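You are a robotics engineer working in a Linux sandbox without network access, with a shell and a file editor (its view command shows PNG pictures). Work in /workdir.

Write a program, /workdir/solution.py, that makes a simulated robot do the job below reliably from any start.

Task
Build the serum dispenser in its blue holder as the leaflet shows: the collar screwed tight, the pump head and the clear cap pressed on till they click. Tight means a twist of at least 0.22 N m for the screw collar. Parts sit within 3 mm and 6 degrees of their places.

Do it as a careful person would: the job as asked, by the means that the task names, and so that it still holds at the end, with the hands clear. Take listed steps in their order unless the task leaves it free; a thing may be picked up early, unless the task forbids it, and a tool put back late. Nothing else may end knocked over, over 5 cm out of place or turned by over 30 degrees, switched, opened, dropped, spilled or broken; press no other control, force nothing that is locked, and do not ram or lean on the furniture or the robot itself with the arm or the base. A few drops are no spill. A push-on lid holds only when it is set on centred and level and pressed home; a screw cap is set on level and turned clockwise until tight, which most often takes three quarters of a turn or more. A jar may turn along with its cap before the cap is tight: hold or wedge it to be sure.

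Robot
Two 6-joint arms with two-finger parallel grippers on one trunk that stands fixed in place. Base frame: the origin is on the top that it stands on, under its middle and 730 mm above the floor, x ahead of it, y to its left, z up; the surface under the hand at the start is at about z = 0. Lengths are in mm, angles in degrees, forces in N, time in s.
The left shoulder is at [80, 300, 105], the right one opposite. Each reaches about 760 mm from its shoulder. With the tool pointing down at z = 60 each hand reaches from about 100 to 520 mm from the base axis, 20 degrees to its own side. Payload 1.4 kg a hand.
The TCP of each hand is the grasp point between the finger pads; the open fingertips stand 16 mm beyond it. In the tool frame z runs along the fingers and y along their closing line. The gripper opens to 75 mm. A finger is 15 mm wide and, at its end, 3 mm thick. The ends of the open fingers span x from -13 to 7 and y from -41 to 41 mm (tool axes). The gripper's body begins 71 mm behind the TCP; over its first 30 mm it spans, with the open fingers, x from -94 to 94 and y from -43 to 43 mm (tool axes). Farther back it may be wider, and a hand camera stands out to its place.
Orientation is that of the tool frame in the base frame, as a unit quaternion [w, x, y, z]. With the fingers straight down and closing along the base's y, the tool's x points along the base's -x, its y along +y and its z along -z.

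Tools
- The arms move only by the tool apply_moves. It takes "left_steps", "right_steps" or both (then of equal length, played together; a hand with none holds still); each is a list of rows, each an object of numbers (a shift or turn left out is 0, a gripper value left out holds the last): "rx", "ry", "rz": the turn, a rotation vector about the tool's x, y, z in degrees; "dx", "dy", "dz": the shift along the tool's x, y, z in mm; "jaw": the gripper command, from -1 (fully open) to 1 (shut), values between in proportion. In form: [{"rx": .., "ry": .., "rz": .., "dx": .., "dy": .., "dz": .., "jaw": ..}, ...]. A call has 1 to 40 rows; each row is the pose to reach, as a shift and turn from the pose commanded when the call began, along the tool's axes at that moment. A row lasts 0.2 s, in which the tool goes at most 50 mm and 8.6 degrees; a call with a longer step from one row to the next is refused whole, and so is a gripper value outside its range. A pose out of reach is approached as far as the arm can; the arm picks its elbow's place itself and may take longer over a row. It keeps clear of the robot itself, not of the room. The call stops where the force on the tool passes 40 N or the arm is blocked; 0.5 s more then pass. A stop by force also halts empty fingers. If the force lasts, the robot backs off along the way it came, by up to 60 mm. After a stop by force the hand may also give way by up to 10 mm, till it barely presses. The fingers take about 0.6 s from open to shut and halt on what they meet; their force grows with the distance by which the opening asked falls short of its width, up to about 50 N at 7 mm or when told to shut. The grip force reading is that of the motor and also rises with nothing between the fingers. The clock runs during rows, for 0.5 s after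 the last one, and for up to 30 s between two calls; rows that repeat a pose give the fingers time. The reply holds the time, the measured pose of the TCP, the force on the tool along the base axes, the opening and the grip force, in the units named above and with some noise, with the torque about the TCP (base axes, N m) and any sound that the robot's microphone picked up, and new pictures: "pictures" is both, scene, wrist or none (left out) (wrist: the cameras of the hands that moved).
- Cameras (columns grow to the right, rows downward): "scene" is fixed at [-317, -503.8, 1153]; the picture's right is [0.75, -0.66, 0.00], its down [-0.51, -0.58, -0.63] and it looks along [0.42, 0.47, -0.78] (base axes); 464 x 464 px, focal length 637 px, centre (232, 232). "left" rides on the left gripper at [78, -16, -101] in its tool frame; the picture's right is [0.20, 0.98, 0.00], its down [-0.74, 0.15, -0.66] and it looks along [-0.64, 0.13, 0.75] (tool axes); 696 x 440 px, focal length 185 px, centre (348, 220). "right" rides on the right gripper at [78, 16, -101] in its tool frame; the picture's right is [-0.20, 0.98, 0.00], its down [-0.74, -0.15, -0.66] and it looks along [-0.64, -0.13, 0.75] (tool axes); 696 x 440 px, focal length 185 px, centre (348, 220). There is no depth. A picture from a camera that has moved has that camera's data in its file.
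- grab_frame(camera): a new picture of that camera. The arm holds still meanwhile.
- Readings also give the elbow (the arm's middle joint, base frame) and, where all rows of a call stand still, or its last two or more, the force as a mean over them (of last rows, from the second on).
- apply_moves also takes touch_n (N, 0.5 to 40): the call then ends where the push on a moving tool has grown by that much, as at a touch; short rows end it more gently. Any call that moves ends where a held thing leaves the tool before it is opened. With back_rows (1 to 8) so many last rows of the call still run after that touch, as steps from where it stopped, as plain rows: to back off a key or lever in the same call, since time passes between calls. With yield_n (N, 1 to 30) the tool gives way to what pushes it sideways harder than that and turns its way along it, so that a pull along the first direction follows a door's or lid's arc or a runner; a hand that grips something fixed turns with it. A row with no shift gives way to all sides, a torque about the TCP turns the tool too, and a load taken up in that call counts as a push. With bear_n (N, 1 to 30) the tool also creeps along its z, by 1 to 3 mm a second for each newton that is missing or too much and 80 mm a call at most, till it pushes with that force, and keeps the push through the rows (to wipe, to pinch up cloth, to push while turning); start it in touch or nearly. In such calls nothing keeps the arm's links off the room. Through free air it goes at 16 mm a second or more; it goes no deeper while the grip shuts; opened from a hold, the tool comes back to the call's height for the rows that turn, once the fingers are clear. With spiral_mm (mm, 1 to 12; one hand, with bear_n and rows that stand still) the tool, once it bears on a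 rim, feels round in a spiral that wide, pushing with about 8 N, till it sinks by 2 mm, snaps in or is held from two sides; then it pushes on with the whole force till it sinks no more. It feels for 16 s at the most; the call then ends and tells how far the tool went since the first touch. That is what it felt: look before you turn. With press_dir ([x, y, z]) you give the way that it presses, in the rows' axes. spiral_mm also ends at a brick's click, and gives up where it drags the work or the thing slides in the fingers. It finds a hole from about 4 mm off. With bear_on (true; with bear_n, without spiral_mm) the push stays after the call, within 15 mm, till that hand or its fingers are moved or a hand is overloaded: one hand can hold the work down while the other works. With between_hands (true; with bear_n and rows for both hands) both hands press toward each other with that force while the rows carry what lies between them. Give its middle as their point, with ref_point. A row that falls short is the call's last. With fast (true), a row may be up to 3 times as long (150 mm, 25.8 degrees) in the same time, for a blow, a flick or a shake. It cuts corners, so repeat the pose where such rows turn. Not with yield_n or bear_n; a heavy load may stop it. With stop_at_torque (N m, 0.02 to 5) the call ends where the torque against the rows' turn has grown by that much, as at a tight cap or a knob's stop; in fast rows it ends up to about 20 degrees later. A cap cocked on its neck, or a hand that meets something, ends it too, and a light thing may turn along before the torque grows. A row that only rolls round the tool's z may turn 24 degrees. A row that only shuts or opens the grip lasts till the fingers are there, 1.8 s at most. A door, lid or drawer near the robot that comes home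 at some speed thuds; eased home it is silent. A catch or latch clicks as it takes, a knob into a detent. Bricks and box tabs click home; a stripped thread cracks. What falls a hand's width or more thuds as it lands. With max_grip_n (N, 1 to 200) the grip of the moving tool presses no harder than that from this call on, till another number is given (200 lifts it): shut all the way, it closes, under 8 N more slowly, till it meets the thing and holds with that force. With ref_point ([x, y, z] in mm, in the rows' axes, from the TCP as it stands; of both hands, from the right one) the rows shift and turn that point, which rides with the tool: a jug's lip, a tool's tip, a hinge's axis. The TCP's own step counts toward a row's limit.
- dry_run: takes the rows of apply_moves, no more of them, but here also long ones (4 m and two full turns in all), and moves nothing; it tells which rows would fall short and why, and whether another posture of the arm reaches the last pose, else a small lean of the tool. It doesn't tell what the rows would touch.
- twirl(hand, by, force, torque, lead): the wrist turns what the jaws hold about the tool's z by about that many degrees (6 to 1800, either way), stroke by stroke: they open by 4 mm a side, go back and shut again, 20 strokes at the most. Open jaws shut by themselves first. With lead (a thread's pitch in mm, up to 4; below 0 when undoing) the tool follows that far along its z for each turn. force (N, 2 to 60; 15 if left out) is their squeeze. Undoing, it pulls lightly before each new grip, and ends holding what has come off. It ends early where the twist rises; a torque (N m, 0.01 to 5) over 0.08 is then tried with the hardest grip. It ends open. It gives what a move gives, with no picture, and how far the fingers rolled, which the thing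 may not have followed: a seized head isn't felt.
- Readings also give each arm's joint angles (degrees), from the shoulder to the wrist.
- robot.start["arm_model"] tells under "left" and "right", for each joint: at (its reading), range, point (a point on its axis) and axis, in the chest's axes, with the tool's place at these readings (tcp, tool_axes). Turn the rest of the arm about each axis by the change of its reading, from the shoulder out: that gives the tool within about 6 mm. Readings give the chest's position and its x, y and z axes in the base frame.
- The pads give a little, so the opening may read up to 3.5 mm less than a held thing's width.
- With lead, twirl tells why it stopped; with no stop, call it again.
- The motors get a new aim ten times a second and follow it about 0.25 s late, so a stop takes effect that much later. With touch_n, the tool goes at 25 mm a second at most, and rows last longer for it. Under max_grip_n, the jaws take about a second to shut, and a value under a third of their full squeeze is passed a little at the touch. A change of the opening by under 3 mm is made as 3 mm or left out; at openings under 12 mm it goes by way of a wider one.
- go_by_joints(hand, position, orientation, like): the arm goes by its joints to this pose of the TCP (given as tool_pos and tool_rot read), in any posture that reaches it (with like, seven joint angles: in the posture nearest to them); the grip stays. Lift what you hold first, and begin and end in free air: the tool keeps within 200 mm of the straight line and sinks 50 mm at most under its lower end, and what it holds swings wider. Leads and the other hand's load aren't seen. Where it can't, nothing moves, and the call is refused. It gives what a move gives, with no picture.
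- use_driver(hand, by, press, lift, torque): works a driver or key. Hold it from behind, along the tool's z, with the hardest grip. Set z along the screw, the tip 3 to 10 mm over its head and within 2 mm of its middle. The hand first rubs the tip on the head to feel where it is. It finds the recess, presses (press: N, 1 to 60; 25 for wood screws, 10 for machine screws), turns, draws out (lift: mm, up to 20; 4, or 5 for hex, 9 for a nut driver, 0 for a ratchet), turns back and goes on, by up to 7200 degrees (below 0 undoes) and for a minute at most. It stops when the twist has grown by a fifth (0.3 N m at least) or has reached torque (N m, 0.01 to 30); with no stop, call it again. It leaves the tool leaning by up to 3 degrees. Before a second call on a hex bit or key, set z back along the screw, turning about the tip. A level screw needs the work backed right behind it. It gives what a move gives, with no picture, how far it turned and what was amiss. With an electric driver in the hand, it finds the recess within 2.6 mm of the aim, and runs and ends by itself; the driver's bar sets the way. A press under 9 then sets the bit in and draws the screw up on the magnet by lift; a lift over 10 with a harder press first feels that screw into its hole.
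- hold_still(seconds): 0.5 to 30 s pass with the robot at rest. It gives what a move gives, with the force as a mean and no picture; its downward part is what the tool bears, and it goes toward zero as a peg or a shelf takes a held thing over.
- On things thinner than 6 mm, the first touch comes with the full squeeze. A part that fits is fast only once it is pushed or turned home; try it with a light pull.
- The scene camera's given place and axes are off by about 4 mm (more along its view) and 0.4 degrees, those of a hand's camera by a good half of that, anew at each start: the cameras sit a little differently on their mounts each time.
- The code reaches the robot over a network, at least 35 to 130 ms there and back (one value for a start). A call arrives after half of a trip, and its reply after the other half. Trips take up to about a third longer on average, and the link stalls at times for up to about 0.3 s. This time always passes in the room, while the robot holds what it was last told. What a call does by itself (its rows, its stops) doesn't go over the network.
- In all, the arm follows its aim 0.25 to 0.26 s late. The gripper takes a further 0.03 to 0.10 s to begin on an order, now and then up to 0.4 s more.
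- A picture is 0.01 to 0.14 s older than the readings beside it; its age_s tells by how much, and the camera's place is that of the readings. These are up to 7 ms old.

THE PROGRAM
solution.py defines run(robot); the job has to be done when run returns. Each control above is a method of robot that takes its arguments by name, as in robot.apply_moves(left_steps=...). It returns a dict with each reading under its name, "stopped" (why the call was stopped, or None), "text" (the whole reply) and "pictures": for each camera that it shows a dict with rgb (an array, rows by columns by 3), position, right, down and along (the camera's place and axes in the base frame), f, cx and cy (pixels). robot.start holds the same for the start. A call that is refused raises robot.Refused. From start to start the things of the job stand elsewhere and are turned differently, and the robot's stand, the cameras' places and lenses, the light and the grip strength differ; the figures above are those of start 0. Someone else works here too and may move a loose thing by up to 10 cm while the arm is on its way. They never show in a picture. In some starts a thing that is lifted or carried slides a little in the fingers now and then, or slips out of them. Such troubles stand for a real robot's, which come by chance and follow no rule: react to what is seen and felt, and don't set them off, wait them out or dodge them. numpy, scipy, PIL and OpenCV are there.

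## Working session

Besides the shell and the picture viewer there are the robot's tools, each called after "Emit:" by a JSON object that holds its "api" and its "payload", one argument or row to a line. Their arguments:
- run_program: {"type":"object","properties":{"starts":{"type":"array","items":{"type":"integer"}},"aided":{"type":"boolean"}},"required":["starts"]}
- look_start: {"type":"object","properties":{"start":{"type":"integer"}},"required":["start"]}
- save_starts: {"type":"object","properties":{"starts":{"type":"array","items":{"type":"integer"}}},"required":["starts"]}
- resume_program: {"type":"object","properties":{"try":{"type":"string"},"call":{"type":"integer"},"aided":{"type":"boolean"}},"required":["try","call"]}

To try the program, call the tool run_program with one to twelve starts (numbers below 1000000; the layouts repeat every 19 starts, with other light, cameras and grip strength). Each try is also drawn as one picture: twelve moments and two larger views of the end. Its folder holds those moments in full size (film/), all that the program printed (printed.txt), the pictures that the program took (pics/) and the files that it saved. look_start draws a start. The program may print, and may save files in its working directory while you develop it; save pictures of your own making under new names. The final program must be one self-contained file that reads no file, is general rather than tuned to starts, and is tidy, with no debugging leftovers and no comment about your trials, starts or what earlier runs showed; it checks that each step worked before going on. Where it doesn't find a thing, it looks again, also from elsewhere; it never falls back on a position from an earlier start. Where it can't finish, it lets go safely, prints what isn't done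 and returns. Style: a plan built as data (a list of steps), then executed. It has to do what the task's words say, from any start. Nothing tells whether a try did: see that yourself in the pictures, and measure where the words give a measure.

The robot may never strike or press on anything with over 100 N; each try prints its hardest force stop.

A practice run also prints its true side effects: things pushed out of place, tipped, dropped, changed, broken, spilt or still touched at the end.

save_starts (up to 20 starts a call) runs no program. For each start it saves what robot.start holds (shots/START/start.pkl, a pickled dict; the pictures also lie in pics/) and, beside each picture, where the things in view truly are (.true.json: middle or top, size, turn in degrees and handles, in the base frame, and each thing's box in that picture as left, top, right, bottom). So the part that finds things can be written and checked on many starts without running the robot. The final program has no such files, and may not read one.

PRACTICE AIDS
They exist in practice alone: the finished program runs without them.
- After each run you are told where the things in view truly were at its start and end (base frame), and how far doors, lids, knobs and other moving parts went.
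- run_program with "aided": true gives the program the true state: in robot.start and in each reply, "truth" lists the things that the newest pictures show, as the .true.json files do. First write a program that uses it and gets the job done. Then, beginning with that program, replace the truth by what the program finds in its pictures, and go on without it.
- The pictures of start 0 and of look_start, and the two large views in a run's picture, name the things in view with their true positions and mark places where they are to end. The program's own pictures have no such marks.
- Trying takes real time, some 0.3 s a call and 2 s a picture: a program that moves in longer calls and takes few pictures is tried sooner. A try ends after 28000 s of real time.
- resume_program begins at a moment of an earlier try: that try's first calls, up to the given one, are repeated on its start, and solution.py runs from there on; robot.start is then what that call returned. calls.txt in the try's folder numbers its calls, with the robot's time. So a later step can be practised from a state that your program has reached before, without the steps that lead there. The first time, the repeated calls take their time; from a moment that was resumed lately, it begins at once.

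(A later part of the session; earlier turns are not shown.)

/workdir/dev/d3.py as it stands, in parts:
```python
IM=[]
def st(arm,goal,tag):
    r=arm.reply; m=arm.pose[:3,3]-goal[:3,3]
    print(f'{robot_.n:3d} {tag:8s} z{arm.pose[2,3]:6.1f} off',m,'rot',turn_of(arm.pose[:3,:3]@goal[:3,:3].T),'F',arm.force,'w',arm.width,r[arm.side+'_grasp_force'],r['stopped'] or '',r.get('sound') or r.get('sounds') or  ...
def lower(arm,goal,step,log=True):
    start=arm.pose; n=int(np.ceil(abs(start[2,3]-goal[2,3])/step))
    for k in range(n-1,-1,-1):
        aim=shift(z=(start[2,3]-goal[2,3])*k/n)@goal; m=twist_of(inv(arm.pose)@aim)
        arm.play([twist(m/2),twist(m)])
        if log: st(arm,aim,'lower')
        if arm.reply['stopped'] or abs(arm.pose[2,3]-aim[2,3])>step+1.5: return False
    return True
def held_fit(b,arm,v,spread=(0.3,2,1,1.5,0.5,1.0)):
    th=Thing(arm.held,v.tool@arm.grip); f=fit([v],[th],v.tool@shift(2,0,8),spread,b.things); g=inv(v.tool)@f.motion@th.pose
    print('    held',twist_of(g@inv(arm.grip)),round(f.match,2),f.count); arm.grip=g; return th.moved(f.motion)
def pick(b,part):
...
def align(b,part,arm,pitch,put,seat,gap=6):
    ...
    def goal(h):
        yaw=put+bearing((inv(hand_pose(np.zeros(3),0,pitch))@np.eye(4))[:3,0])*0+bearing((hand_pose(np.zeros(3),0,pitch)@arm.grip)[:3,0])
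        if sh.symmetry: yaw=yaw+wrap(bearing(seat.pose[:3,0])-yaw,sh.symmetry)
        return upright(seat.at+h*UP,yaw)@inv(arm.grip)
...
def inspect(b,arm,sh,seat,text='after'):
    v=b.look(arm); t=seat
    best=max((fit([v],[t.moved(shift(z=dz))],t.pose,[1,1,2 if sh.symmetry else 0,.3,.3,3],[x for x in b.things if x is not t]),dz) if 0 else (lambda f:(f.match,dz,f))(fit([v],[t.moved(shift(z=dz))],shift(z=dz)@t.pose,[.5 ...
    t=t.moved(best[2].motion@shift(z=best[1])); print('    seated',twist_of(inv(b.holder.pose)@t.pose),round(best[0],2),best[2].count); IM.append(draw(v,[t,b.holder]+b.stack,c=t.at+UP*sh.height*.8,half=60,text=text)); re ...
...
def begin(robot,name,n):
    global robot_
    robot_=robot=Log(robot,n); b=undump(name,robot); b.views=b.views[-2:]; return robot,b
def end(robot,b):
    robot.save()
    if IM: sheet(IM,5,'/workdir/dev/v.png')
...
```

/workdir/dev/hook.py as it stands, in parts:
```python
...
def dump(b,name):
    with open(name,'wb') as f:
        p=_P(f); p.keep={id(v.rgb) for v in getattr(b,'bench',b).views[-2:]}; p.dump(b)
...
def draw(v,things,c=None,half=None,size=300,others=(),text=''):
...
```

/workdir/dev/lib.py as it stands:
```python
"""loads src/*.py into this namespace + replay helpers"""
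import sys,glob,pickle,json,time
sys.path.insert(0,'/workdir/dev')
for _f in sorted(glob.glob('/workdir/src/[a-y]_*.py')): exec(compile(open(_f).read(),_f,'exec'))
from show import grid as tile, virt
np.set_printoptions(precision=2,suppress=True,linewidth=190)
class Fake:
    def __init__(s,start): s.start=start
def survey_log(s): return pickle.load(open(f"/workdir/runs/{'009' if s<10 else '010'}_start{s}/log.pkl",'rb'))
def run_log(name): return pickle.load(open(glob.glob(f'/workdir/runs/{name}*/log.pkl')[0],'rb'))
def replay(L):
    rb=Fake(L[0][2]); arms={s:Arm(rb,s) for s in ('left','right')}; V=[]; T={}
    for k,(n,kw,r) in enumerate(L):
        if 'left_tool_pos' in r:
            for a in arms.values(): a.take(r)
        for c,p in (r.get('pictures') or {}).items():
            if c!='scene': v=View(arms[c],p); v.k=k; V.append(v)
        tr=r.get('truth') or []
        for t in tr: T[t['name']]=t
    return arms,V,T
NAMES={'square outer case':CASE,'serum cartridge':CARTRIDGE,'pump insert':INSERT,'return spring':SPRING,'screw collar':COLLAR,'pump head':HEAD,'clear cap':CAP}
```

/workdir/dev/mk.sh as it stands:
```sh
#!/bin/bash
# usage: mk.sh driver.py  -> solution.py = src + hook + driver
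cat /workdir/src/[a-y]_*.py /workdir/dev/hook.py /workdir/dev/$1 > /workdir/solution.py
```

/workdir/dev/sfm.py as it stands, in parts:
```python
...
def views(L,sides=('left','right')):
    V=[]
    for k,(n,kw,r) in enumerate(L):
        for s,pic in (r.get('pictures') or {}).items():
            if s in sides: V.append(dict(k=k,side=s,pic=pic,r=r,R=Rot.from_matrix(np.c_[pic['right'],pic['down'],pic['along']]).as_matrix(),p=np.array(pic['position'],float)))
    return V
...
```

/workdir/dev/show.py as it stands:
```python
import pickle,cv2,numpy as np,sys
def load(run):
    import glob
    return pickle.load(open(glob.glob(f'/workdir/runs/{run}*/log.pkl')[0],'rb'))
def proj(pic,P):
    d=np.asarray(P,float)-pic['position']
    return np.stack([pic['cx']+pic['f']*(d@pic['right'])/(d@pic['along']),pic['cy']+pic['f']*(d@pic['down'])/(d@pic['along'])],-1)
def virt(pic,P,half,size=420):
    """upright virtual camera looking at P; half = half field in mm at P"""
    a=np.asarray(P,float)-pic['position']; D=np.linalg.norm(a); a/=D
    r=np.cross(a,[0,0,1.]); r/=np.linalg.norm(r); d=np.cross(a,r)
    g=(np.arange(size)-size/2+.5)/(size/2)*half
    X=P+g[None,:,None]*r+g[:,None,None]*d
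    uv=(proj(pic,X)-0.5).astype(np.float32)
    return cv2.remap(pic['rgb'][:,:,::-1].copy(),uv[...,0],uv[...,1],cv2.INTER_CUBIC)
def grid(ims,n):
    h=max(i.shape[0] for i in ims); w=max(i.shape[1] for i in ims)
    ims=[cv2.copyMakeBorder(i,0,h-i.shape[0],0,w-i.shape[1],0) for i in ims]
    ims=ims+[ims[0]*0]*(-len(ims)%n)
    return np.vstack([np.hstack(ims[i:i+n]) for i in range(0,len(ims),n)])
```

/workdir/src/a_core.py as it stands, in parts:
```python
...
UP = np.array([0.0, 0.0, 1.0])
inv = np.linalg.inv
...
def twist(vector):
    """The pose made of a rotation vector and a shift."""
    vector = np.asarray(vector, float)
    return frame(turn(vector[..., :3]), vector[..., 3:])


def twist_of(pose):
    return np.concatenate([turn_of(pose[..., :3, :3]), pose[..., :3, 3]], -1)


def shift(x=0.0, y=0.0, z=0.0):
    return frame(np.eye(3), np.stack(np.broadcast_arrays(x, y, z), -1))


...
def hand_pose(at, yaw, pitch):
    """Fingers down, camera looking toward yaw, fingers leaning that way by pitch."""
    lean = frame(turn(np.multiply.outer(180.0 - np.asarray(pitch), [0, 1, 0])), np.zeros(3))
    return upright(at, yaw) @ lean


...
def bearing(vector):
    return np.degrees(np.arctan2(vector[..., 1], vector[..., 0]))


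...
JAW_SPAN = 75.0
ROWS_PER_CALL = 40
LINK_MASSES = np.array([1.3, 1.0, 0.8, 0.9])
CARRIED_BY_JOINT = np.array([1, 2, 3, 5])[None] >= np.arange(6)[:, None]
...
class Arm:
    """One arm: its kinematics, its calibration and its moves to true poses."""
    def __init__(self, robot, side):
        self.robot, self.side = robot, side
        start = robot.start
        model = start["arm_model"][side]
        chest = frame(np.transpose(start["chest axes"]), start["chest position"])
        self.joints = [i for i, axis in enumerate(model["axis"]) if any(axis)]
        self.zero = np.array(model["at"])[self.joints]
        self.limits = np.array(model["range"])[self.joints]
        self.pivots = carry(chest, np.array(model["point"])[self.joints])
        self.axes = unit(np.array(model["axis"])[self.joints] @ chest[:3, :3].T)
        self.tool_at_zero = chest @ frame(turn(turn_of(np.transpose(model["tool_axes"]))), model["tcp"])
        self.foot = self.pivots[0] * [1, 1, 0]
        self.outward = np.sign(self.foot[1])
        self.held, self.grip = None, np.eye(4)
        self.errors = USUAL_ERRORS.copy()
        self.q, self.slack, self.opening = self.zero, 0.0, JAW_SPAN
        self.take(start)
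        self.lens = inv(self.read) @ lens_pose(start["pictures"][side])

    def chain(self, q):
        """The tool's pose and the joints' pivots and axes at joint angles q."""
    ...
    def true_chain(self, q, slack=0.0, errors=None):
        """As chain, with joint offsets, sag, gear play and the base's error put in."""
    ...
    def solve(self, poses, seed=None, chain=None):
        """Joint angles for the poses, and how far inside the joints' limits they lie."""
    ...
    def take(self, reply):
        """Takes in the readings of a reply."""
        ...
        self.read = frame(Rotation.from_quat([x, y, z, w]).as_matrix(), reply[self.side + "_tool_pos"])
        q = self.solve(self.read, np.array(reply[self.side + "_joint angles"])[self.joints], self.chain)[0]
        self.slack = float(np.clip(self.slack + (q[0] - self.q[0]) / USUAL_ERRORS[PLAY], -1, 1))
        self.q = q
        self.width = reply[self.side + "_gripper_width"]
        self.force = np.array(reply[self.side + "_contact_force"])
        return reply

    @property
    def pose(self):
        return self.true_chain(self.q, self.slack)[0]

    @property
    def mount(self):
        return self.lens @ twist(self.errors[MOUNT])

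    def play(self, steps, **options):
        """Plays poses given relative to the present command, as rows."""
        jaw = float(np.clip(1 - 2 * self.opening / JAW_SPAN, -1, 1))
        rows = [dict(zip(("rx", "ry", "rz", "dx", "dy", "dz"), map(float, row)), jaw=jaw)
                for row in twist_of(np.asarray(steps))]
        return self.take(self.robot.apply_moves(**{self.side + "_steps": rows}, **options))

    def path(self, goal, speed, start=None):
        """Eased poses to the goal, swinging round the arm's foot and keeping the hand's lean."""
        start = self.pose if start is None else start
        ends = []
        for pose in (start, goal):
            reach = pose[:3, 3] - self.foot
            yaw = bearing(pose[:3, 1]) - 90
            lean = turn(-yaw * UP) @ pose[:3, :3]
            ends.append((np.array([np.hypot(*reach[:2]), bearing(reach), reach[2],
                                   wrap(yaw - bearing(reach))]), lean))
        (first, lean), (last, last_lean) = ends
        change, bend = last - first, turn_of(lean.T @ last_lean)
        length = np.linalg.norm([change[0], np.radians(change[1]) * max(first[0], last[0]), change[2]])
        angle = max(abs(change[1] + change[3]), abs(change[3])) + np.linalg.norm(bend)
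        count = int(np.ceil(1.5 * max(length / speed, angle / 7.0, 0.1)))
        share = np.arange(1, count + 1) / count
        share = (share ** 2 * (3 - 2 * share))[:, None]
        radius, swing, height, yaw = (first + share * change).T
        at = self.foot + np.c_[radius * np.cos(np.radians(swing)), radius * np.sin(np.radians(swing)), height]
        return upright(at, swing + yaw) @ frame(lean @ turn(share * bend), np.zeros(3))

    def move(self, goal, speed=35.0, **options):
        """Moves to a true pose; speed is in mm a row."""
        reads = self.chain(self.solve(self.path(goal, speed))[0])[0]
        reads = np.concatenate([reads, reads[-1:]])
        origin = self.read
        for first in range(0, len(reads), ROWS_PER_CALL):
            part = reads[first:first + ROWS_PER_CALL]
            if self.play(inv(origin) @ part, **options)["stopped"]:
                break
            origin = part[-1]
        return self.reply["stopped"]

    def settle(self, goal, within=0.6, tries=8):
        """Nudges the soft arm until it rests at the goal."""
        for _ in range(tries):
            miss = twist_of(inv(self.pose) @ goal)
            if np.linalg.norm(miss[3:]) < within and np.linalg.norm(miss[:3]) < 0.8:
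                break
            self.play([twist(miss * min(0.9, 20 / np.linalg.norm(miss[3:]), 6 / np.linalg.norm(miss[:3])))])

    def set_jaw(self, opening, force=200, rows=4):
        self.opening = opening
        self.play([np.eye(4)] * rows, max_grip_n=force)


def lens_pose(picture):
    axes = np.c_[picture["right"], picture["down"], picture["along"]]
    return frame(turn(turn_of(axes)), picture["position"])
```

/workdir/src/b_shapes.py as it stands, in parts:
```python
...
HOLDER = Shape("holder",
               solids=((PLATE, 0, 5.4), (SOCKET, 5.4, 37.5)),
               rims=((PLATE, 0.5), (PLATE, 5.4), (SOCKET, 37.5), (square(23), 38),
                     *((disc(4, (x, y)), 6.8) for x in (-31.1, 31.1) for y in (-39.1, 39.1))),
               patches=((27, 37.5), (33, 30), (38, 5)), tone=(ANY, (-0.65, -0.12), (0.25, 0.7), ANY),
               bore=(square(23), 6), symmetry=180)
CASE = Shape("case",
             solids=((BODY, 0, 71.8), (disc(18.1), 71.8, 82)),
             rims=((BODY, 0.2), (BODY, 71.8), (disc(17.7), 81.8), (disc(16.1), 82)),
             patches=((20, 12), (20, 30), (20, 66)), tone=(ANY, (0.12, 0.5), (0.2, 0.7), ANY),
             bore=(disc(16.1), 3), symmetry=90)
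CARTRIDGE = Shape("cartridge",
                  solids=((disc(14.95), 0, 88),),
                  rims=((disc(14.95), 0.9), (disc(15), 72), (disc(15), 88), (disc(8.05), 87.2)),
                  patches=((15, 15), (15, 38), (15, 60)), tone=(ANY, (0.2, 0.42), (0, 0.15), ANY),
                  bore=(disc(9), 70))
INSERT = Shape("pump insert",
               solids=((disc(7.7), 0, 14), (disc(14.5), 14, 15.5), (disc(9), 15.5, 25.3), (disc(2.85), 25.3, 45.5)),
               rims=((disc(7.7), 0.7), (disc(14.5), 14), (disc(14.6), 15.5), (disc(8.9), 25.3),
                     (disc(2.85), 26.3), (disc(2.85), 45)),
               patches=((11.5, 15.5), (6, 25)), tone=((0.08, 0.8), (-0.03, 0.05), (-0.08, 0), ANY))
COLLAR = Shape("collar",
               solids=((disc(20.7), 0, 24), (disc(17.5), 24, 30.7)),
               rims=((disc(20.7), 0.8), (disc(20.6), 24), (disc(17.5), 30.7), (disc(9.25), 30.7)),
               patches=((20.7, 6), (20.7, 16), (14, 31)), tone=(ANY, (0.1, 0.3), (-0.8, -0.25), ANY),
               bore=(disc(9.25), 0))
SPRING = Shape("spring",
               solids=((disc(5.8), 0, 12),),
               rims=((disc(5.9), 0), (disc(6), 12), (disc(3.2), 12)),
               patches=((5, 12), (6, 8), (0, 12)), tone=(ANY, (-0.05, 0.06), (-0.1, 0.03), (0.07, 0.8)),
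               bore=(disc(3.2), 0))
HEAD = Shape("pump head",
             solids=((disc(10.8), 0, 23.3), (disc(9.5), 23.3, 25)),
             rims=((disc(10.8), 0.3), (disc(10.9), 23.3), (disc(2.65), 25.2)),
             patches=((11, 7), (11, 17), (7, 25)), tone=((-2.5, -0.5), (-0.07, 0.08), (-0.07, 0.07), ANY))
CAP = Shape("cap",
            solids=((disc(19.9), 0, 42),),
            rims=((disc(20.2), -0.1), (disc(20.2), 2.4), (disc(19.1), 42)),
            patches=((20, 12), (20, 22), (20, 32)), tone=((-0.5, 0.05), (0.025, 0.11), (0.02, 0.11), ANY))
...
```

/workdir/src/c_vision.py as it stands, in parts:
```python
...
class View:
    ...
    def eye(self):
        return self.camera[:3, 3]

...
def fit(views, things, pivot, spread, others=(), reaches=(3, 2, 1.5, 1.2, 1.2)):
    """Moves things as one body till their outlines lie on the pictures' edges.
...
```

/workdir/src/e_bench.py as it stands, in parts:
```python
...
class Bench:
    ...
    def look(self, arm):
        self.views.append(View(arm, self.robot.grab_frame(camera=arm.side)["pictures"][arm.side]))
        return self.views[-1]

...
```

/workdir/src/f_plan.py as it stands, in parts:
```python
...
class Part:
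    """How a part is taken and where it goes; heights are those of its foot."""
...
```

```bash
cd /workdir && cat > dev/k3.py <<'E'
from lib import *
L=run_log('012_start0')[:49]+run_log('013_start0')[1:]+run_log('014_start0')[1:]
rb=Fake(L[0][2]); arm=Arm(rb,'left'); aim=arm.read.copy(); q0=None
for k,(n,kw,r) in enumerate(L[1:],1):
    if n!='apply_moves' or 'left_steps' not in kw: continue
    s=kw['left_steps'][-1]; aim=aim@twist([s[x] for x in ('rx','ry','rz','dx','dy','dz')]); arm.take(r)
    qa=arm.solve(aim,arm.q,arm.chain)[0]
    if k==145: q0=qa.copy()
    if k>=145 and k<192: print(k,'cmd',qa-q0,'q',arm.q-q0,'d',qa-arm.q)
E
cd dev && python3 k3.py
```

```text
145 cmd [0. 0. 0. 0. 0. 0.] q [-0.07 -0.18  0.2  -0.08 -0.02  0.14] d [ 0.07  0.18 -0.2   0.08  0.02 -0.14]
146 cmd [-0. -0.  0. -0.  0. -0.] q [-0.09 -0.17  0.21 -0.11 -0.03  0.12] d [ 0.09  0.17 -0.21  0.11  0.03 -0.12]
147 cmd [-0. -0.  0. -0.  0. -0.] q [-0.09 -0.17  0.21 -0.11 -0.03  0.12] d [ 0.09  0.17 -0.21  0.11  0.03 -0.12]
148 cmd [-0. -0.  0. -0.  0. -0.] q [-0.09 -0.17  0.21 -0.11 -0.03  0.12] d [ 0.09  0.17 -0.21  0.11  0.03 -0.12]
149 cmd [-0. -0.  0. -0.  0. -0.] q [-0.09 -0.17  0.21 -0.11 -0.03  0.12] d [ 0.09  0.17 -0.21  0.11  0.03 -0.12]
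150 cmd [-0.  0. -0.  0. -0. -0.] q [-0.08 -0.15  0.2  -0.11 -0.02  0.14] d [ 0.08  0.15 -0.2   0.11  0.02 -0.14]
151 cmd [-0.   -0.09  0.11 -0.02 -0.   -0.  ] q [-0.08 -0.15  0.2  -0.11 -0.02  0.14] d [ 0.07  0.07 -0.09  0.09  0.02 -0.14]
152 cmd [-0.   -0.17  0.21 -0.04 -0.   -0.  ] q [-0.1  -0.15  0.17 -0.08 -0.03  0.11] d [ 0.1  -0.02  0.04  0.04  0.03 -0.11]
153 cmd [-0.01 -0.26  0.32 -0.06 -0.   -0.01] q [-0.09 -0.17  0.19 -0.08 -0.03  0.12] d [ 0.08 -0.09  0.13  0.02  0.03 -0.13]
154 cmd [-0.01 -0.35  0.43 -0.08 -0.   -0.01] q [-0.09 -0.17  0.19 -0.08 -0.03  0.12] d [ 0.08 -0.18  0.24  0.01  0.02 -0.13]
155 cmd [-0.01 -0.43  0.53 -0.1  -0.   -0.01] q [-0.09 -0.17  0.19 -0.08 -0.03  0.12] d [ 0.08 -0.27  0.34 -0.01  0.02 -0.13]
156 cmd [-0.01 -0.52  0.64 -0.12 -0.   -0.01] q [-0.08 -0.35  0.4  -0.11 -0.02  0.13] d [ 0.07 -0.17  0.24 -0.01  0.02 -0.14]
157 cmd [-0.01 -0.61  0.74 -0.14 -0.   -0.01] q [-0.11 -0.26  0.32 -0.02 -0.08  0.11] d [ 0.09 -0.35  0.42 -0.12  0.07 -0.12]
158 cmd [-0.01 -0.52  0.64 -0.12 -0.   -0.01] q [-0.09 -0.27  0.34 -0.02 -0.07  0.12] d [ 0.08 -0.25  0.3  -0.1   0.07 -0.13]
159 cmd [-0.01 -0.43  0.53 -0.1  -0.   -0.01] q [-0.11 -0.29  0.35 -0.02 -0.08  0.11] d [ 0.1  -0.14  0.18 -0.08  0.07 -0.12]
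160 cmd [-0.01 -0.35  0.43 -0.08 -0.   -0.01] q [-0.12 -0.25  0.36 -0.07 -0.08  0.09] d [ 0.11 -0.1   0.07 -0.01  0.08 -0.1 ]
161 cmd [-0.01 -0.26  0.32 -0.06 -0.   -0.01] q [-0.11 -0.32  0.38 -0.02 -0.07  0.11] d [ 0.1   0.06 -0.06 -0.04  0.07 -0.12]
162 cmd [-0.   -0.17  0.21 -0.04 -0.   -0.  ] q [-0.12 -0.27  0.29  0.03 -0.08  0.1 ] d [ 0.12  0.1  -0.07 -0.06  0.08 -0.1 ]
163 cmd [-0.   -0.09  0.11 -0.02 -0.   -0.  ] q [-0.12 -0.27  0.29  0.03 -0.08  0.1 ] d [ 0.12  0.18 -0.18 -0.05  0.08 -0.1 ]
164 cmd [ 0. -0.  0. -0.  0.  0.] q [-0.12 -0.24  0.26  0.03 -0.08  0.09] d [ 0.12  0.24 -0.26 -0.03  0.08 -0.09]
165 cmd [-0.08  0.   -0.    0.   -0.02 -0.08] q [-0.14 -0.25  0.27  0.03 -0.08  0.08] d [ 0.06  0.26 -0.27 -0.03  0.06 -0.16]
166 cmd [-0.16  0.01 -0.    0.   -0.03 -0.16] q [-0.14 -0.25  0.27  0.03 -0.08  0.08] d [-0.02  0.26 -0.27 -0.03  0.05 -0.24]
167 cmd [-0.24  0.01 -0.    0.   -0.05 -0.23] q [-0.25 -0.23  0.3  -0.02 -0.11 -0.03] d [ 0.01  0.24 -0.3   0.02  0.05 -0.2 ]
168 cmd [-0.32  0.01 -0.    0.   -0.07 -0.31] q [-0.16 -0.29  0.35 -0.08  0.06  0.04] d [-0.16  0.3  -0.36  0.08 -0.13 -0.35]
169 cmd [-0.4   0.02 -0.    0.   -0.09 -0.39] q [-0.25 -0.29  0.35 -0.08  0.04 -0.04] d [-0.15  0.31 -0.36  0.08 -0.13 -0.35]
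170 cmd [-0.48  0.02 -0.01  0.   -0.1  -0.47] q [-0.25 -0.29  0.35 -0.08  0.04 -0.04] d [-0.23  0.31 -0.36  0.08 -0.15 -0.43]
171 cmd [-0.56  0.02 -0.01  0.   -0.12 -0.54] q [-0.37 -0.28  0.32 -0.05  0.02 -0.17] d [-0.18  0.3  -0.33  0.05 -0.14 -0.38]
172 cmd [-0.48  0.02 -0.01  0.   -0.1  -0.47] q [-0.1  -0.3   0.31 -0.03  0.05 -0.15] d [-0.38  0.31 -0.32  0.03 -0.15 -0.32]
173 cmd [-0.4   0.02 -0.    0.   -0.09 -0.39] q [-0.26 -0.31  0.35 -0.05  0.04 -0.05] d [-0.14  0.32 -0.35  0.05 -0.13 -0.33]
174 cmd [-0.32  0.01 -0.01  0.   -0.07 -0.31] q [-0.06 -0.02 -0.1   0.1   0.06 -0.12] d [-0.25  0.03  0.1  -0.1  -0.12 -0.19]
175 cmd [-0.24  0.01 -0.    0.   -0.05 -0.23] q [-0.22 -0.02 -0.15  0.16  0.04 -0.12] d [-0.02  0.03  0.15 -0.16 -0.09 -0.12]
176 cmd [-0.16  0.01 -0.    0.   -0.03 -0.16] q [-0.09 -0.03 -0.14  0.15  0.07  0.01] d [-0.07  0.03  0.14 -0.15 -0.1  -0.16]
177 cmd [-0.08  0.   -0.    0.   -0.02 -0.08] q [-0.09 -0.03 -0.14  0.15  0.07  0.01] d [ 0.01  0.03  0.14 -0.15 -0.08 -0.09]
178 cmd [-0.  0. -0.  0.  0. -0.] q [-0.05  0.01 -0.09  0.06  0.08  0.05] d [ 0.05 -0.01  0.09 -0.06 -0.08 -0.05]
179 cmd [ 0.    0.01  0.08 -0.09  0.    0.  ] q [-0.05  0.01 -0.09  0.06  0.08  0.05] d [ 0.05 -0.    0.17 -0.15 -0.08 -0.04]
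180 cmd [ 0.    0.02  0.16 -0.18  0.    0.  ] q [-0.01  0.06 -0.11  0.04  0.08  0.09] d [ 0.01 -0.04  0.27 -0.22 -0.08 -0.08]
181 cmd [ 0.01  0.03  0.24 -0.27  0.    0.01] q [ 0.02  0.08 -0.07 -0.03  0.09  0.11] d [-0.01 -0.05  0.3  -0.24 -0.09 -0.11]
182 cmd [ 0.01  0.04  0.32 -0.36  0.    0.01] q [ 0.02  0.05 -0.03 -0.03  0.09  0.11] d [-0.01 -0.01  0.35 -0.33 -0.09 -0.1 ]
183 cmd [ 0.01  0.05  0.4  -0.44  0.    0.01] q [ 0.02  0.05 -0.01 -0.05  0.09  0.11] d [-0.01 -0.    0.41 -0.39 -0.09 -0.1 ]
184 cmd [ 0.01  0.06  0.48 -0.53  0.    0.01] q [-0.13  0.07  0.26 -0.29 -0.09 -0.01] d [ 0.14 -0.01  0.21 -0.25  0.09  0.03]
185 cmd [ 0.02  0.07  0.56 -0.62  0.    0.02] q [-0.03  0.05  0.29 -0.4  -0.02  0.08] d [ 0.05  0.01  0.27 -0.23  0.03 -0.06]
186 cmd [ 0.01  0.06  0.48 -0.53  0.    0.01] q [-0.11  0.03  0.33 -0.42 -0.03  0.1 ] d [ 0.13  0.03  0.14 -0.11  0.03 -0.09]
187 cmd [ 0.01  0.05  0.4  -0.45  0.    0.01] q [-0.03  0.02  0.32 -0.4  -0.02  0.08] d [ 0.04  0.02  0.08 -0.05  0.03 -0.07]
188 cmd [ 0.01  0.04  0.32 -0.36  0.    0.01] q [-0.03  0.02  0.34 -0.42 -0.02  0.08] d [ 0.04  0.02 -0.02  0.06  0.03 -0.07]
189 cmd [ 0.01  0.03  0.24 -0.27  0.    0.01] q [-0.1   0.01  0.35 -0.42 -0.03  0.12] d [ 0.1   0.01 -0.11  0.16  0.03 -0.11]
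190 cmd [ 0.    0.02  0.16 -0.18  0.    0.  ] q [-0.04  0.07  0.29 -0.31 -0.07  0.07] d [ 0.05 -0.05 -0.13  0.13  0.07 -0.07]
191 cmd [ 0.    0.01  0.08 -0.09  0.    0.  ] q [-0.02  0.04  0.3  -0.3  -0.06  0.19] d [ 0.02 -0.03 -0.22  0.21  0.06 -0.19]
```

```bash
cd /workdir && ls runs/015_start0 && cp dev/d2.py dev/d3.py && cat >> dev/d3.py <<'E'
def run(robot):
    robot,b=begin(robot,'/workdir/runs/015_start0/ck_155.pkl',155)
    try:
        arm=b.arms[0]; c=b.stack[-1]; yaw=bearing(c.at-arm.foot)
        G=hand_pose(c.at*[1,1,0]+135*UP,yaw,0); arm.opening=60; arm.move(G,10); arm.move(G,10); cmd=np.zeros(3); ref=[]
        def go(steps,tag=''):
            nonlocal cmd
            arm.play([twist(np.r_[0,0,0,d]) for d in steps]); cmd=cmd+steps[-1]; v=b.look(arm)
            f=fit([v],[b.holder]+b.stack,c.pose,[0,0,0,2,2,0]); true=inv(f.motion)@v.tool
            if not ref: ref.extend([v.tool,true,arm.pose])
            print(tag,'cmd',cmd[:2],'read',(inv(ref[2])@arm.pose)[:2,3],'view',(inv(ref[0])@v.tool)[:2,3],'seen',(inv(ref[1])@true)[:2,3],round(f.match,2),arm.force)
        go([np.zeros(3)])
        for ax in range(2):
            e=np.eye(3)[ax]
            for sg in (1,-1):
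                for i in range(6): go([e*0.6*sg])
        for ax in range(2):
            e=np.eye(3)[ax]
            for sg in (1,-1):
                for i in range(4): go([e*0.5*sg+np.array([1,1,0])*a for a in (3,-2.5,2,-1.6,1.2,-.8,.4,0)],'dith')
    finally: end(robot,b)
E
dev/mk.sh d3.py
```

```text
calls.txt
ck_155.pkl
film
film.png
log.pkl
pics
printed.txt
solution.py
```

Emit:
{"api": "resume_program", "payload": {
  "try": "015_start0",
  "call": 155
}}

```text
start 0: the program ran to its end; ended at 291 s after 84 calls; force stops 0; side effects: none; picture: runs/016_start0/film.png
truly, at the start (base frame, mm): square outer case middle [242.0, 213.0, 41.0], turned -89.0 degrees; serum cartridge middle [118.0, 113.0, 44.0], turned 7.0 degrees; pump insert middle [361.0, 222.0, 23.0], turned 62.0 degrees; return spring middle [393.0, 171.0, 6.0], turned -150.0 degrees; screw collar middle [144.0, -23.0, 15.0], turned -16.0 degrees; pump head middle [175.0, 184.0, 13.0], turned 78.0 degrees; clear cap middle [277.0, -43.0, 21.0], turned 34.0 degrees; yellow hose plug middle [289.0, -185.0, 7.0], turned 180.0 degrees; black hose plug middle [243.0, -185.0, 7.0], turned 180.0 degrees; white hose plug middle [197.0, -185.0, 7.0], turned 180.0 degrees; pump stand middle [230.0, 290.0, 7.0], turned -90.0 degrees; red hose plug middle [151.0, -185.0, 7.0], turned 180.0 degrees; serum dispenser leaflet middle [523.0, 107.0, 133.0], turned -89.0 degrees; hose chart middle [547.0, -550.0, 114.0], turned -90.0 degrees
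truly, at the end (base frame, mm): square outer case middle [250.0, 100.0, 51.0], turned 179.0 degrees; serum cartridge middle [250.0, 100.0, 58.0], turned 15.0 degrees; pump insert middle [361.0, 222.0, 23.0], turned 62.0 degrees; return spring middle [393.0, 171.0, 6.0], turned -150.0 degrees; screw collar middle [144.0, -23.0, 15.0], turned -16.0 degrees; pump head middle [175.0, 184.0, 13.0], turned 78.0 degrees; clear cap middle [277.0, -43.0, 21.0], turned 34.0 degrees; pump stand middle [230.0, 290.0, 7.0], turned -90.0 degrees; black hose plug middle [243.0, -185.0, 7.0], turned 180.0 degrees; serum dispenser leaflet middle [523.0, 107.0, 133.0], turned -89.0 degrees; yellow hose plug middle [289.0, -185.0, 7.0], turned 180.0 degrees; white hose plug middle [197.0, -185.0, 7.0], turned 180.0 degrees; red hose plug middle [151.0, -185.0, 7.0], turned 180.0 degrees; hose chart middle [547.0, -550.0, 114.0], turned -90.0 degrees
1.4]
 cmd [-0.   1.2] read [2.52 0.27] view [2.48 0.53] seen [ 2.35 -0.  ] 0.79 [-0.8  0.9 -0.7]
 cmd [-0.   1.8] read [2.54 0.41] view [2.49 0.67] seen [2.29 0.09] 0.79 [-0.8  1.1 -0.4]
 cmd [-0.   2.4] read [2.54 0.41] view [2.47 0.68] seen [2.31 0.08] 0.8 [-0.9  0.1  0.2]
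 cmd [-0.  3.] read [2.6  1.65] view [2.45 1.9 ] seen [2.34 1.17] 0.79 [-1.5  0.4 -0.8]
 cmd [-0.   3.6] read [2.6  1.65] view [2.37 1.84] seen [2.27 1.2 ] 0.8 [-1.   0.7 -0.5]
 cmd [-0.  3.] read [2.53 1.72] view [2.3  1.91] seen [2.23 1.25] 0.81 [-1.4  0.5 -0.8]
 cmd [-0.   2.4] read [2.51 1.65] view [2.33 1.98] seen [2.3  1.24] 0.79 [-0.3  1.   0.4]
 cmd [-0.   1.8] read [1.87 1.65] view [1.95 1.95] seen [1.88 1.29] 0.79 [-1.6  0.4 -1.9]
 cmd [-0.   1.2] read [1.55 1.45] view [1.35 1.97] seen [1.28 1.24] 0.78 [-0.8  1.4 -0.8]
 cmd [-0.   0.6] read [1.53 1.21] view [1.37 1.54] seen [1.31 1.18] 0.78 [0.3 0.  0.1]
 cmd [-0. -0.] read [1.53 1.21] view [1.37 1.42] seen [1.26 1.16] 0.79 [ 0.1 -1.  -0.3]
dith cmd [ 0.5 -0. ] read [1.12 0.34] view [1.17 0.45] seen [ 1.07 -0.44] 0.77 [-0.6  0.2 -1.1]
dith cmd [ 1. -0.] read [2.37 0.02] view [1.99 0.31] seen [ 1.98 -0.63] 0.8 [-0.4  0.2 -0.5]
dith cmd [ 1.5 -0. ] read [ 2.51 -0.27] view [2.3  0.24] seen [ 2.27 -0.91] 0.79 [ 0.2 -0.5  0.8]
dith cmd [ 2. -0.] read [ 3.18 -0.44] view [ 3.29 -0.33] seen [ 3.29 -0.91] 0.76 [ 0.1 -1.   0.3]
dith cmd [ 1.5 -0. ] read [ 2.56 -0.2 ] view [ 2.56 -0.01] seen [ 2.55 -0.34] 0.78 [0.2 0.3 0.6]
dith cmd [ 1. -0.] read [ 1.95 -0.11] view [2.01 0.12] seen [1.98 0.16] 0.79 [-0.8 -0.3 -0.1]
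dith cmd [ 0.5 -0. ] read [ 0.7  -0.22] view [ 0.88 -0.06] seen [ 0.7  -0.51] 0.78 [ 0.  -0.5 -0.2]
dith cmd [-0. -0.] read [ 0.79 -0.07] view [0.94 0.16] seen [ 0.79 -0.36] 0.78 [0.3 0.  0.3]
dith cmd [-0.   0.5] read [0.73 0.13] view [0.68 0.31] seen [0.66 0.03] 0.77 [-0.3 -1.1  0.2]
dith cmd [-0.  1.] read [0.92 0.55] view [0.78 1.  ] seen [0.47 0.72] 0.78 [ 0.1 -0.1 -0.2]
dith cmd [-0.   1.5] read [1.36 0.81] view [1.4  1.27] seen [1.05 1.21] 0.79 [-0.6  0.1 -0.2]
dith cmd [-0.  2.] read [1.42 1.9 ] view [1.44 2.1 ] seen [1.12 2.13] 0.79 [ 0.1 -0.4  0.1]
dith cmd [-0.   1.5] read [0.88 1.77] view [0.91 2.05] seen [0.58 1.75] 0.8 [-1.  -0.5 -0.1]
dith cmd [-0.  1.] read [1.39 1.37] view [1.07 1.73] seen [1.03 0.53] 0.75 [-0.2  1.1 -0.4]
dith cmd [-0.   0.5] read [0.17 1.06] view [0.21 1.14] seen [-0.11  0.22] 0.78 [ 0.3 -0.5 -0.3]
dith cmd [-0. -0.] read [0.58 0.77] view [0.58 0.86] seen [0.4  0.06] 0.77 [-0.4  1.1  0.5]
```

```bash
cd /workdir && head -16 runs/016_start0/printed.txt
```

```text
 cmd [0. 0.] read [0. 0.] view [-0.  0.] seen [0. 0.] 0.78 [ 0.2 -0.4  1.5]
 cmd [0.6 0. ] read [1.05 0.04] view [0.89 0.31] seen [0.91 0.07] 0.78 [ 0.9 -2.2  1. ]
 cmd [1.2 0. ] read [0.98 0.05] view [0.9  0.25] seen [0.95 0.08] 0.76 [ 0.7 -0.7  1.2]
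 cmd [1.8 0. ] read [1.75 0.04] view [1.87 0.49] seen [1.79 0.03] 0.79 [ 1.6 -0.4  0.6]
 cmd [2.4 0. ] read [ 1.75 -0.07] view [1.94 0.31] seen [1.81 0.03] 0.79 [ 0.7 -0.3 -0.2]
 cmd [3. 0.] read [2.61 0.22] view [3.23 0.15] seen [ 2.87 -0.03] 0.8 [ 2.6 -2.4  1.7]
 cmd [3.6 0. ] read [3.48 0.1 ] view [3.07 0.27] seen [ 3.32 -0.07] 0.78 [ 0.7 -1.1  0.7]
 cmd [3. 0.] read [3.51 0.23] view [3.16 0.74] seen [ 3.24 -0.08] 0.77 [-0.7  1.6 -1.2]
 cmd [2.4 0. ] read [3.46 0.22] view [3.08 0.34] seen [ 3.21 -0.07] 0.77 [ 0.4 -0.3 -0.9]
 cmd [1.8 0. ] read [3.39 0.21] view [3.07 0.39] seen [ 3.2  -0.04] 0.78 [ 0.2  0.7 -0.5]
 cmd [1.2 0. ] read [2.85 0.19] view [2.5  0.33] seen [ 2.69 -0.07] 0.78 [-0.2  1.1  0.3]
 cmd [0.6 0. ] read [2.49 0.19] view [2.49 0.37] seen [ 2.61 -0.08] 0.77 [-1.   0.2 -0.5]
 cmd [-0.  0.] read [2.36 0.21] view [2.31 0.35] seen [ 2.45 -0.06] 0.79 [-0.9  1.1 -1.2]
 cmd [-0.   0.6] read [2.28 0.2 ] view [2.3 0.4] seen [ 2.42 -0.06] 0.8 [-0.9  0.8 -1.4]
 cmd [-0.   1.2] read [2.52 0.27] view [2.48 0.53] seen [ 2.35 -0.  ] 0.79 [-0.8  0.9 -0.7]
 cmd [-0.   1.8] read [2.54 0.41] view [2.49 0.67] seen [2.29 0.09] 0.79 [-0.8  1.1 -0.4]
```

```bash
cd /workdir && cat > dev/k4.py <<'E'
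from lib import *
L0=run_log('012_start0'); L=run_log('015_start0')
arm=Arm(Fake(L0[0][2]),'left')
for k,(n,kw,r) in enumerate(L): print(k,n,list(kw))
r=L[10][2]; arm.take(r); s=L[10][1]['left_steps'][-1]; aim=arm.read@inv(twist([s[x] for x in ('rx','ry','rz','dx','dy','dz')]))
r=L[8][2]; arm.take(r); qa=arm.solve(aim,arm.q,arm.chain)[0]; tool,piv,ax=arm.chain(arm.q)
J=np.concatenate([np.cross(ax,tool[:3,3]-piv)/1000,ax],-1); W=np.r_[arm.force,r['left_ft_torque']]
print(W,qa-arm.q,-J@W,(-J@W)/np.radians(qa-arm.q)); print(J.round(3)); print(piv,tool[:3,3])
E
cd dev && python3 k4.py
```

```text
0 start []
1 apply_moves ['left_steps']
2 apply_moves ['left_steps']
3 apply_moves ['left_steps']
4 grab_frame ['camera']
5 apply_moves ['left_steps', 'bear_n']
6 apply_moves ['left_steps', 'bear_n']
7 apply_moves ['left_steps', 'bear_n']
8 apply_moves ['left_steps']
9 grab_frame ['camera']
10 apply_moves ['left_steps']
11 grab_frame ['camera']
[ 0.8   0.5  27.4   0.06  0.27  0.  ] [-0.02  4.63  4.54 -6.5   0.08  0.16] [ 0.26  6.84  6.07 -0.84  0.08 -0.  ] [-845.77   84.61   76.53    7.42   53.5    -0.15]
[[-0.21 -0.19 -0.    0.    0.   -1.  ]
 [ 0.01 -0.01 -0.26  0.74  0.68  0.  ]
 [-0.17  0.18 -0.23  0.74  0.68  0.  ]
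 [-0.16  0.18  0.02  0.74  0.68  0.  ]
 [ 0.12  0.11 -0.    0.67 -0.73  0.08]
 [-0.03 -0.03  0.   -0.04  0.07  1.  ]]
[[ 59.9  300.1   64.1 ]
 [ 73.38 285.32 105.  ]
 [ 93.61 263.35 367.36]
 [264.01  77.47 359.47]
 [294.7   43.97 288.99]
 [269.57  70.33 250.52]] [245.8  93.3 116.4]
```

```bash
cd /workdir && python3 - <<'E'
import re
p='src/a_core.py'; s=open(p).read()
a=s.index('    def play(self, steps'); b=s.index('    def path(self')
s=s[:a]+'''    @property
    def aim(self):
        """The true pose that the present command stands for."""
        return self.true_chain(self.order, self.slack)[0]

    def play(self, orders, **options):
        """Commands rows of joint angles."""
        jaw = float(np.clip(1 - 2 * self.opening / JAW_SPAN, -1, 1))
        steps = twist_of(inv(self.chain(self.order)[0]) @ self.chain(np.asarray(orders))[0])
        rows = [dict(zip(("rx", "ry", "rz", "dx", "dy", "dz"), map(float, row)), jaw=jaw) for row in steps]
        self.take(self.robot.apply_moves(**{self.side + "_steps": rows}, **options))
        self.order = self.q if self.reply["stopped"] else orders[-1]
        return self.reply["stopped"]

'''+s[b:]
a=s.index('    def move(self, goal'); b=s.index('def lens_pose')
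s=s[:a]+'''    def move(self, goal, speed=35.0, **options):
        """Moves through free air to a true pose; speed is in mm a row."""
        self.order = self.q
        orders = self.solve(self.path(goal, speed))[0]
        orders = np.r_[orders, orders[-1:]]
        for first in range(0, len(orders), ROWS_PER_CALL):
            if self.play(orders[first:first + ROWS_PER_CALL], **options):
                break
        return self.reply["stopped"]

    def lean(self, goal, push=0.0, rows=1, **options):
        """Commands a pose nearby, and so far beyond it that the soft joints push down with that force there."""
        q = self.solve(goal, self.q, lambda q: self.true_chain(q, self.slack))[0]
        tool, pivots, axes = self.chain(q)
        torques = np.cross(axes, tool[:3, 3] + 10 * tool[:3, 2] - pivots) @ -UP * push / 1000
        change = q + np.degrees(torques / STIFFNESS) - self.order
        rows = max(rows, int(np.abs(change).sum() / 3) + 1)
        return self.play(self.order + change * np.linspace(0, 1, rows + 1)[1:, None], **options)

    def settle(self, goal, within=0.6, tries=6):
        """Nudges the arm until it rests at the goal."""
        for _ in range(tries):
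            miss = twist_of(inv(self.pose) @ goal)
            if np.linalg.norm(miss[3:]) < within and np.linalg.norm(miss[:3]) < 0.8:
                break
            self.lean(self.aim @ twist(0.9 * miss))

    def set_jaw(self, opening, force=200, rows=4):
        self.opening = opening
        self.play([self.order] * rows, max_grip_n=force)


'''+s[b:]
s=s.replace("        self.take(start)\n","        self.take(start)\n        self.order = self.q\n")
s=s.replace("LINK_MASSES =","STIFFNESS = np.array([80.0, 80, 80, 10, 10, 10])    # N m a radian\nLINK_MASSES =",1)
open(p,'w').write(s)
E
cat > src/g_parts.py <<'E'


PARTS = {part.shape: part for part in (
    Part(CASE, 40, 60, 4, 30, 38, 10, 10, HOLDER),
    Part(CARTRIDGE, 30, 84, 8, 30, 82, 10, 4, CASE),
    Part(INSERT, 18, 22, 11, 30, 88, 74, 74, CARTRIDGE),
    Part(COLLAR, 41.5, 18, 4, 30, 113.5, 76, 72, CASE),
    Part(SPRING, 12, 8.5, 10, 15, 45.5, 28, 26, INSERT),
    Part(HEAD, 22, 17, 6, 50, 45.5, 33, 33, INSERT),
    Part(CAP, 40, 30, 4, 15, 63, 24, 24, COLLAR))}
E
python3 - <<'E'
p='/workdir/dev/d2.py'; s=open(p).read()
a=s.index('def lower'); b=s.index('def held_fit')
s=s[:a]+'''def note(r):
    x={k:v for k,v in r.items() if not k.startswith(('left','right','chest')) and k not in('stopped','text','t','pictures','truth')}
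    return x or ''
def lower(arm,goal,step,log=True,limit=6,foot=None):
    load=0; bias=shift(*(arm.aim[:2,3]-arm.pose[:2,3]))
    for k in range(80):
        left=arm.pose[2,3]-goal[2,3]
        if left<0.6 or load>=limit: break
        aim=shift(z=max(left-step,0))@goal; arm.lean(bias@aim,load,2)
        if log: st(arm,aim,f'ld{load:4.1f}'+(f' foot {(arm.pose@arm.grip)[2,3]:6.1f}' if arm.held else f' tip {(arm.pose@shift(2,0,16))[2,3]:6.1f}'))
        load=float(np.clip(load+0.65*(arm.pose[2,3]-aim[2,3]),0,limit))
        if arm.reply['stopped']: break
    return left
def relax(arm): arm.lean(arm.pose,0,3); st(arm,arm.pose,'relax')
'''+s[b:]
s=s.replace("r.get('sound') or r.get('sounds') or ''","note(r)")
s=s.replace("b.views=b.views[-2:]; return","b.views=b.views[-2:]\n    for a in b.arms: a.order=getattr(a,'order',a.q)\n    return")
open(p,'w').write(s)
E
cp dev/d2.py dev/d3.py && cat >> dev/d3.py <<'E'
def run(robot):
    robot,b=begin(robot,'/workdir/runs/015_start0/ck_155.pkl',155)
    try:
        b.stack[-1].pose=b.stack[0].pose@shift(z=4)
        arm=b.arms[0]; arm.move(shift(z=30)@arm.pose,10); part=PARTS[INSERT]
        arm,pitch,put,seat=pick(b,part); goal=align(b,part,arm,pitch,put,seat,4); dump(b,f'ck_{robot.n}.pkl')
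        lower(arm,goal(-3),2.5,limit=25); v=b.look(arm); IM.append(draw(v,[held_fit(b,arm,v,(.3,2,1,1.5,.5,3))],half=50,text='down')); relax(arm)
        arm.held=None; arm.set_jaw(part.opening); arm.move(shift(z=part.hover)@arm.pose,10)
        b.stack.append(inspect(b,arm,part.shape,seat)); dump(b,f'ck_{robot.n}.pkl')
    finally: end(robot,b)
E
dev/mk.sh d3.py
```

```text
(no output)
```

Emit:
{"api": "resume_program", "payload": {
  "try": "015_start0",
  "call": 155
}}

```text
start 0: the program ran to its end; ended at 299 s after 73 calls; force stops 0; side effects: none; picture: runs/017_start0/film.png
truly, at the start (base frame, mm): square outer case middle [242.0, 213.0, 41.0], turned -89.0 degrees; serum cartridge middle [118.0, 113.0, 44.0], turned 7.0 degrees; pump insert middle [361.0, 222.0, 23.0], turned 62.0 degrees; return spring middle [393.0, 171.0, 6.0], turned -150.0 degrees; screw collar middle [144.0, -23.0, 15.0], turned -16.0 degrees; pump head middle [175.0, 184.0, 13.0], turned 78.0 degrees; clear cap middle [277.0, -43.0, 21.0], turned 34.0 degrees; yellow hose plug middle [289.0, -185.0, 7.0], turned 180.0 degrees; black hose plug middle [243.0, -185.0, 7.0], turned 180.0 degrees; white hose plug middle [197.0, -185.0, 7.0], turned 180.0 degrees; pump stand middle [230.0, 290.0, 7.0], turned -90.0 degrees; red hose plug middle [151.0, -185.0, 7.0], turned 180.0 degrees; serum dispenser leaflet middle [523.0, 107.0, 133.0], turned -89.0 degrees; hose chart middle [547.0, -550.0, 114.0], turned -90.0 degrees
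truly, at the end (base frame, mm): square outer case middle [250.0, 100.0, 51.0], turned 179.0 degrees; serum cartridge middle [250.0, 101.0, 58.0], turned 15.0 degrees; pump insert middle [252.0, 102.0, 117.0], turned 19.0 degrees; return spring middle [393.0, 171.0, 6.0], turned -150.0 degrees; screw collar middle [144.0, -23.0, 15.0], turned -16.0 degrees; pump head middle [175.0, 184.0, 13.0], turned 78.0 degrees; clear cap middle [277.0, -43.0, 21.0], turned 34.0 degrees; pump stand middle [230.0, 290.0, 7.0], turned -90.0 degrees; black hose plug middle [243.0, -185.0, 7.0], turned 180.0 degrees; yellow hose plug middle [289.0, -185.0, 7.0], turned 180.0 degrees; white hose plug middle [197.0, -185.0, 7.0], turned 180.0 degrees; serum dispenser leaflet middle [523.0, 107.0, 133.0], turned -89.0 degrees; red hose plug middle [151.0, -185.0, 7.0], turned 180.0 degrees; hose chart middle [547.0, -550.0, 114.0], turned -90.0 degrees
0.32  0.57] rot [-0.11 -0.21 -0.19] F [0.4 0.2 0.8] w 24.0 26.8  
204 ld 0.9 foot   99.5 z 132.6 off [-0.39 -0.1   0.1 ] rot [-0.11 -0.21 -0.19] F [ 3.3 -4.1  2.5] w 24.0 27.0  
205 ld 1.0 foot   97.6 z 130.7 off [-0.21 -0.21  0.6 ] rot [-0.11 -0.21 -0.23] F [0.6 0.  0.4] w 24.0 27.4  
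206 ld 1.4 foot   96.5 z 129.7 off [-0.07 -0.15  1.43] rot [ 0.03 -0.14 -0.15] F [ 0.3 -0.5  1.8] w 24.0 27.1  
207 ld 2.3 foot   96.1 z 129.2 off [-0.   -0.05  2.08] rot [-0.01 -0.25 -0.11] F [-1.6  0.9  3.1] w 24.0 27.1  
208 ld 3.7 foot   96.2 z 129.3 off [-0.06 -0.07  2.6 ] rot [-0.01 -0.25 -0.04] F [-0.2 -1.2  4.5] w 24.0 27.6  
209 ld 5.4 foot   96.1 z 129.2 off [-0.23 -0.12  2.37] rot [-0.16 -0.31 -0.06] F [ 0.8 -0.8  6.8] w 24.0 27.4  
210 ld 6.9 foot   95.1 z 128.2 off [-0.34  0.26  1.53] rot [-0.01 -0.25 -0.06] F [-1.1  1.2  5.8] w 24.0 27.2  
211 ld 7.9 foot   93.0 z 126.1 off [-0.02 -0.02  0.4 ] rot [-0.01 -0.25 -0.06] F [ 0.  -0.3  6.8] w 24.0 26.9  
212 ld 8.2 foot   92.6 z 125.8 off [-0.24 -0.19  2.11] rot [-0.08 -0.09 -0.13] F [-2.5  2.4  5.5] w 24.0 27.3  
213 ld 9.5 foot   92.5 z 125.6 off [-0.16 -0.03  2.39] rot [-0.12 -0.2  -0.21] F [-0.4 -1.5 10.5] w 24.0 27.1  
214 ld11.1 foot   92.4 z 125.5 off [-0.22  0.07  2.38] rot [-0.16 -0.31 -0.04] F [ 0.6 -1.5 12.1] w 24.0 27.0  
215 ld12.6 foot   92.2 z 125.3 off [-0.3   0.08  2.32] rot [-0.11 -0.21 -0.16] F [-1.9  1.  11.2] w 23.9 26.5  
216 ld14.1 foot   92.0 z 125.1 off [-0.42 -0.06  2.3 ] rot [-0.11 -0.21 -0.14] F [ 0.3  0.4 13.6] w 23.9 26.8  
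217 ld15.6 foot   91.8 z 124.9 off [-0.72  0.14  2.3 ] rot [-0.11 -0.21 -0.14] F [-0.9  1.3 14.7] w 23.9 26.3  
218 ld17.1 foot   91.6 z 124.7 off [-0.81 -0.06  2.3 ] rot [-0.11 -0.21 -0.14] F [ 0.5 -0.6 18.1] w 23.9 26.4  
219 ld18.6 foot   91.4 z 124.5 off [-0.79 -0.01  2.3 ] rot [-0.11 -0.21 -0.21] F [ 0.2 -1.2 18.6] w 23.9 26.9  
220 ld20.1 foot   91.0 z 124.1 off [-0.75 -0.14  2.12] rot [-0.07 -0.1  -0.32] F [ 0.3  0.5 18.9] w 23.9 26.7  
221 ld21.5 foot   90.6 z 123.7 off [-0.88 -0.05  2.1 ] rot [-0.07 -0.1  -0.23] F [ 0.8 -1.6 21.2] w 23.9 26.9  
222 ld22.8 foot   90.5 z 123.6 off [-0.84 -0.11  2.4 ] rot [-0.07 -0.1  -0.22] F [-0.3 -0.5 21.9] w 23.9 26.0  
223 ld24.4 foot   89.7 z 122.8 off [-1.31  0.42  1.62] rot [-0.03  0.01 -0.24] F [ 1.1 -0.8 22.6] w 23.9 26.6  
    held [ 0.05 -0.69 -0.03  1.02 -0.17 -1.21] 0.35 81
225 relax    z 125.8 off [0. 0. 0.] rot [0. 0. 0.] F [ 2.  -2.   1.8] w 23.9 26.4  
    seated [ 0.14 -0.64  1.18 -0.81 -0.05 87.27] 0.55 102
```

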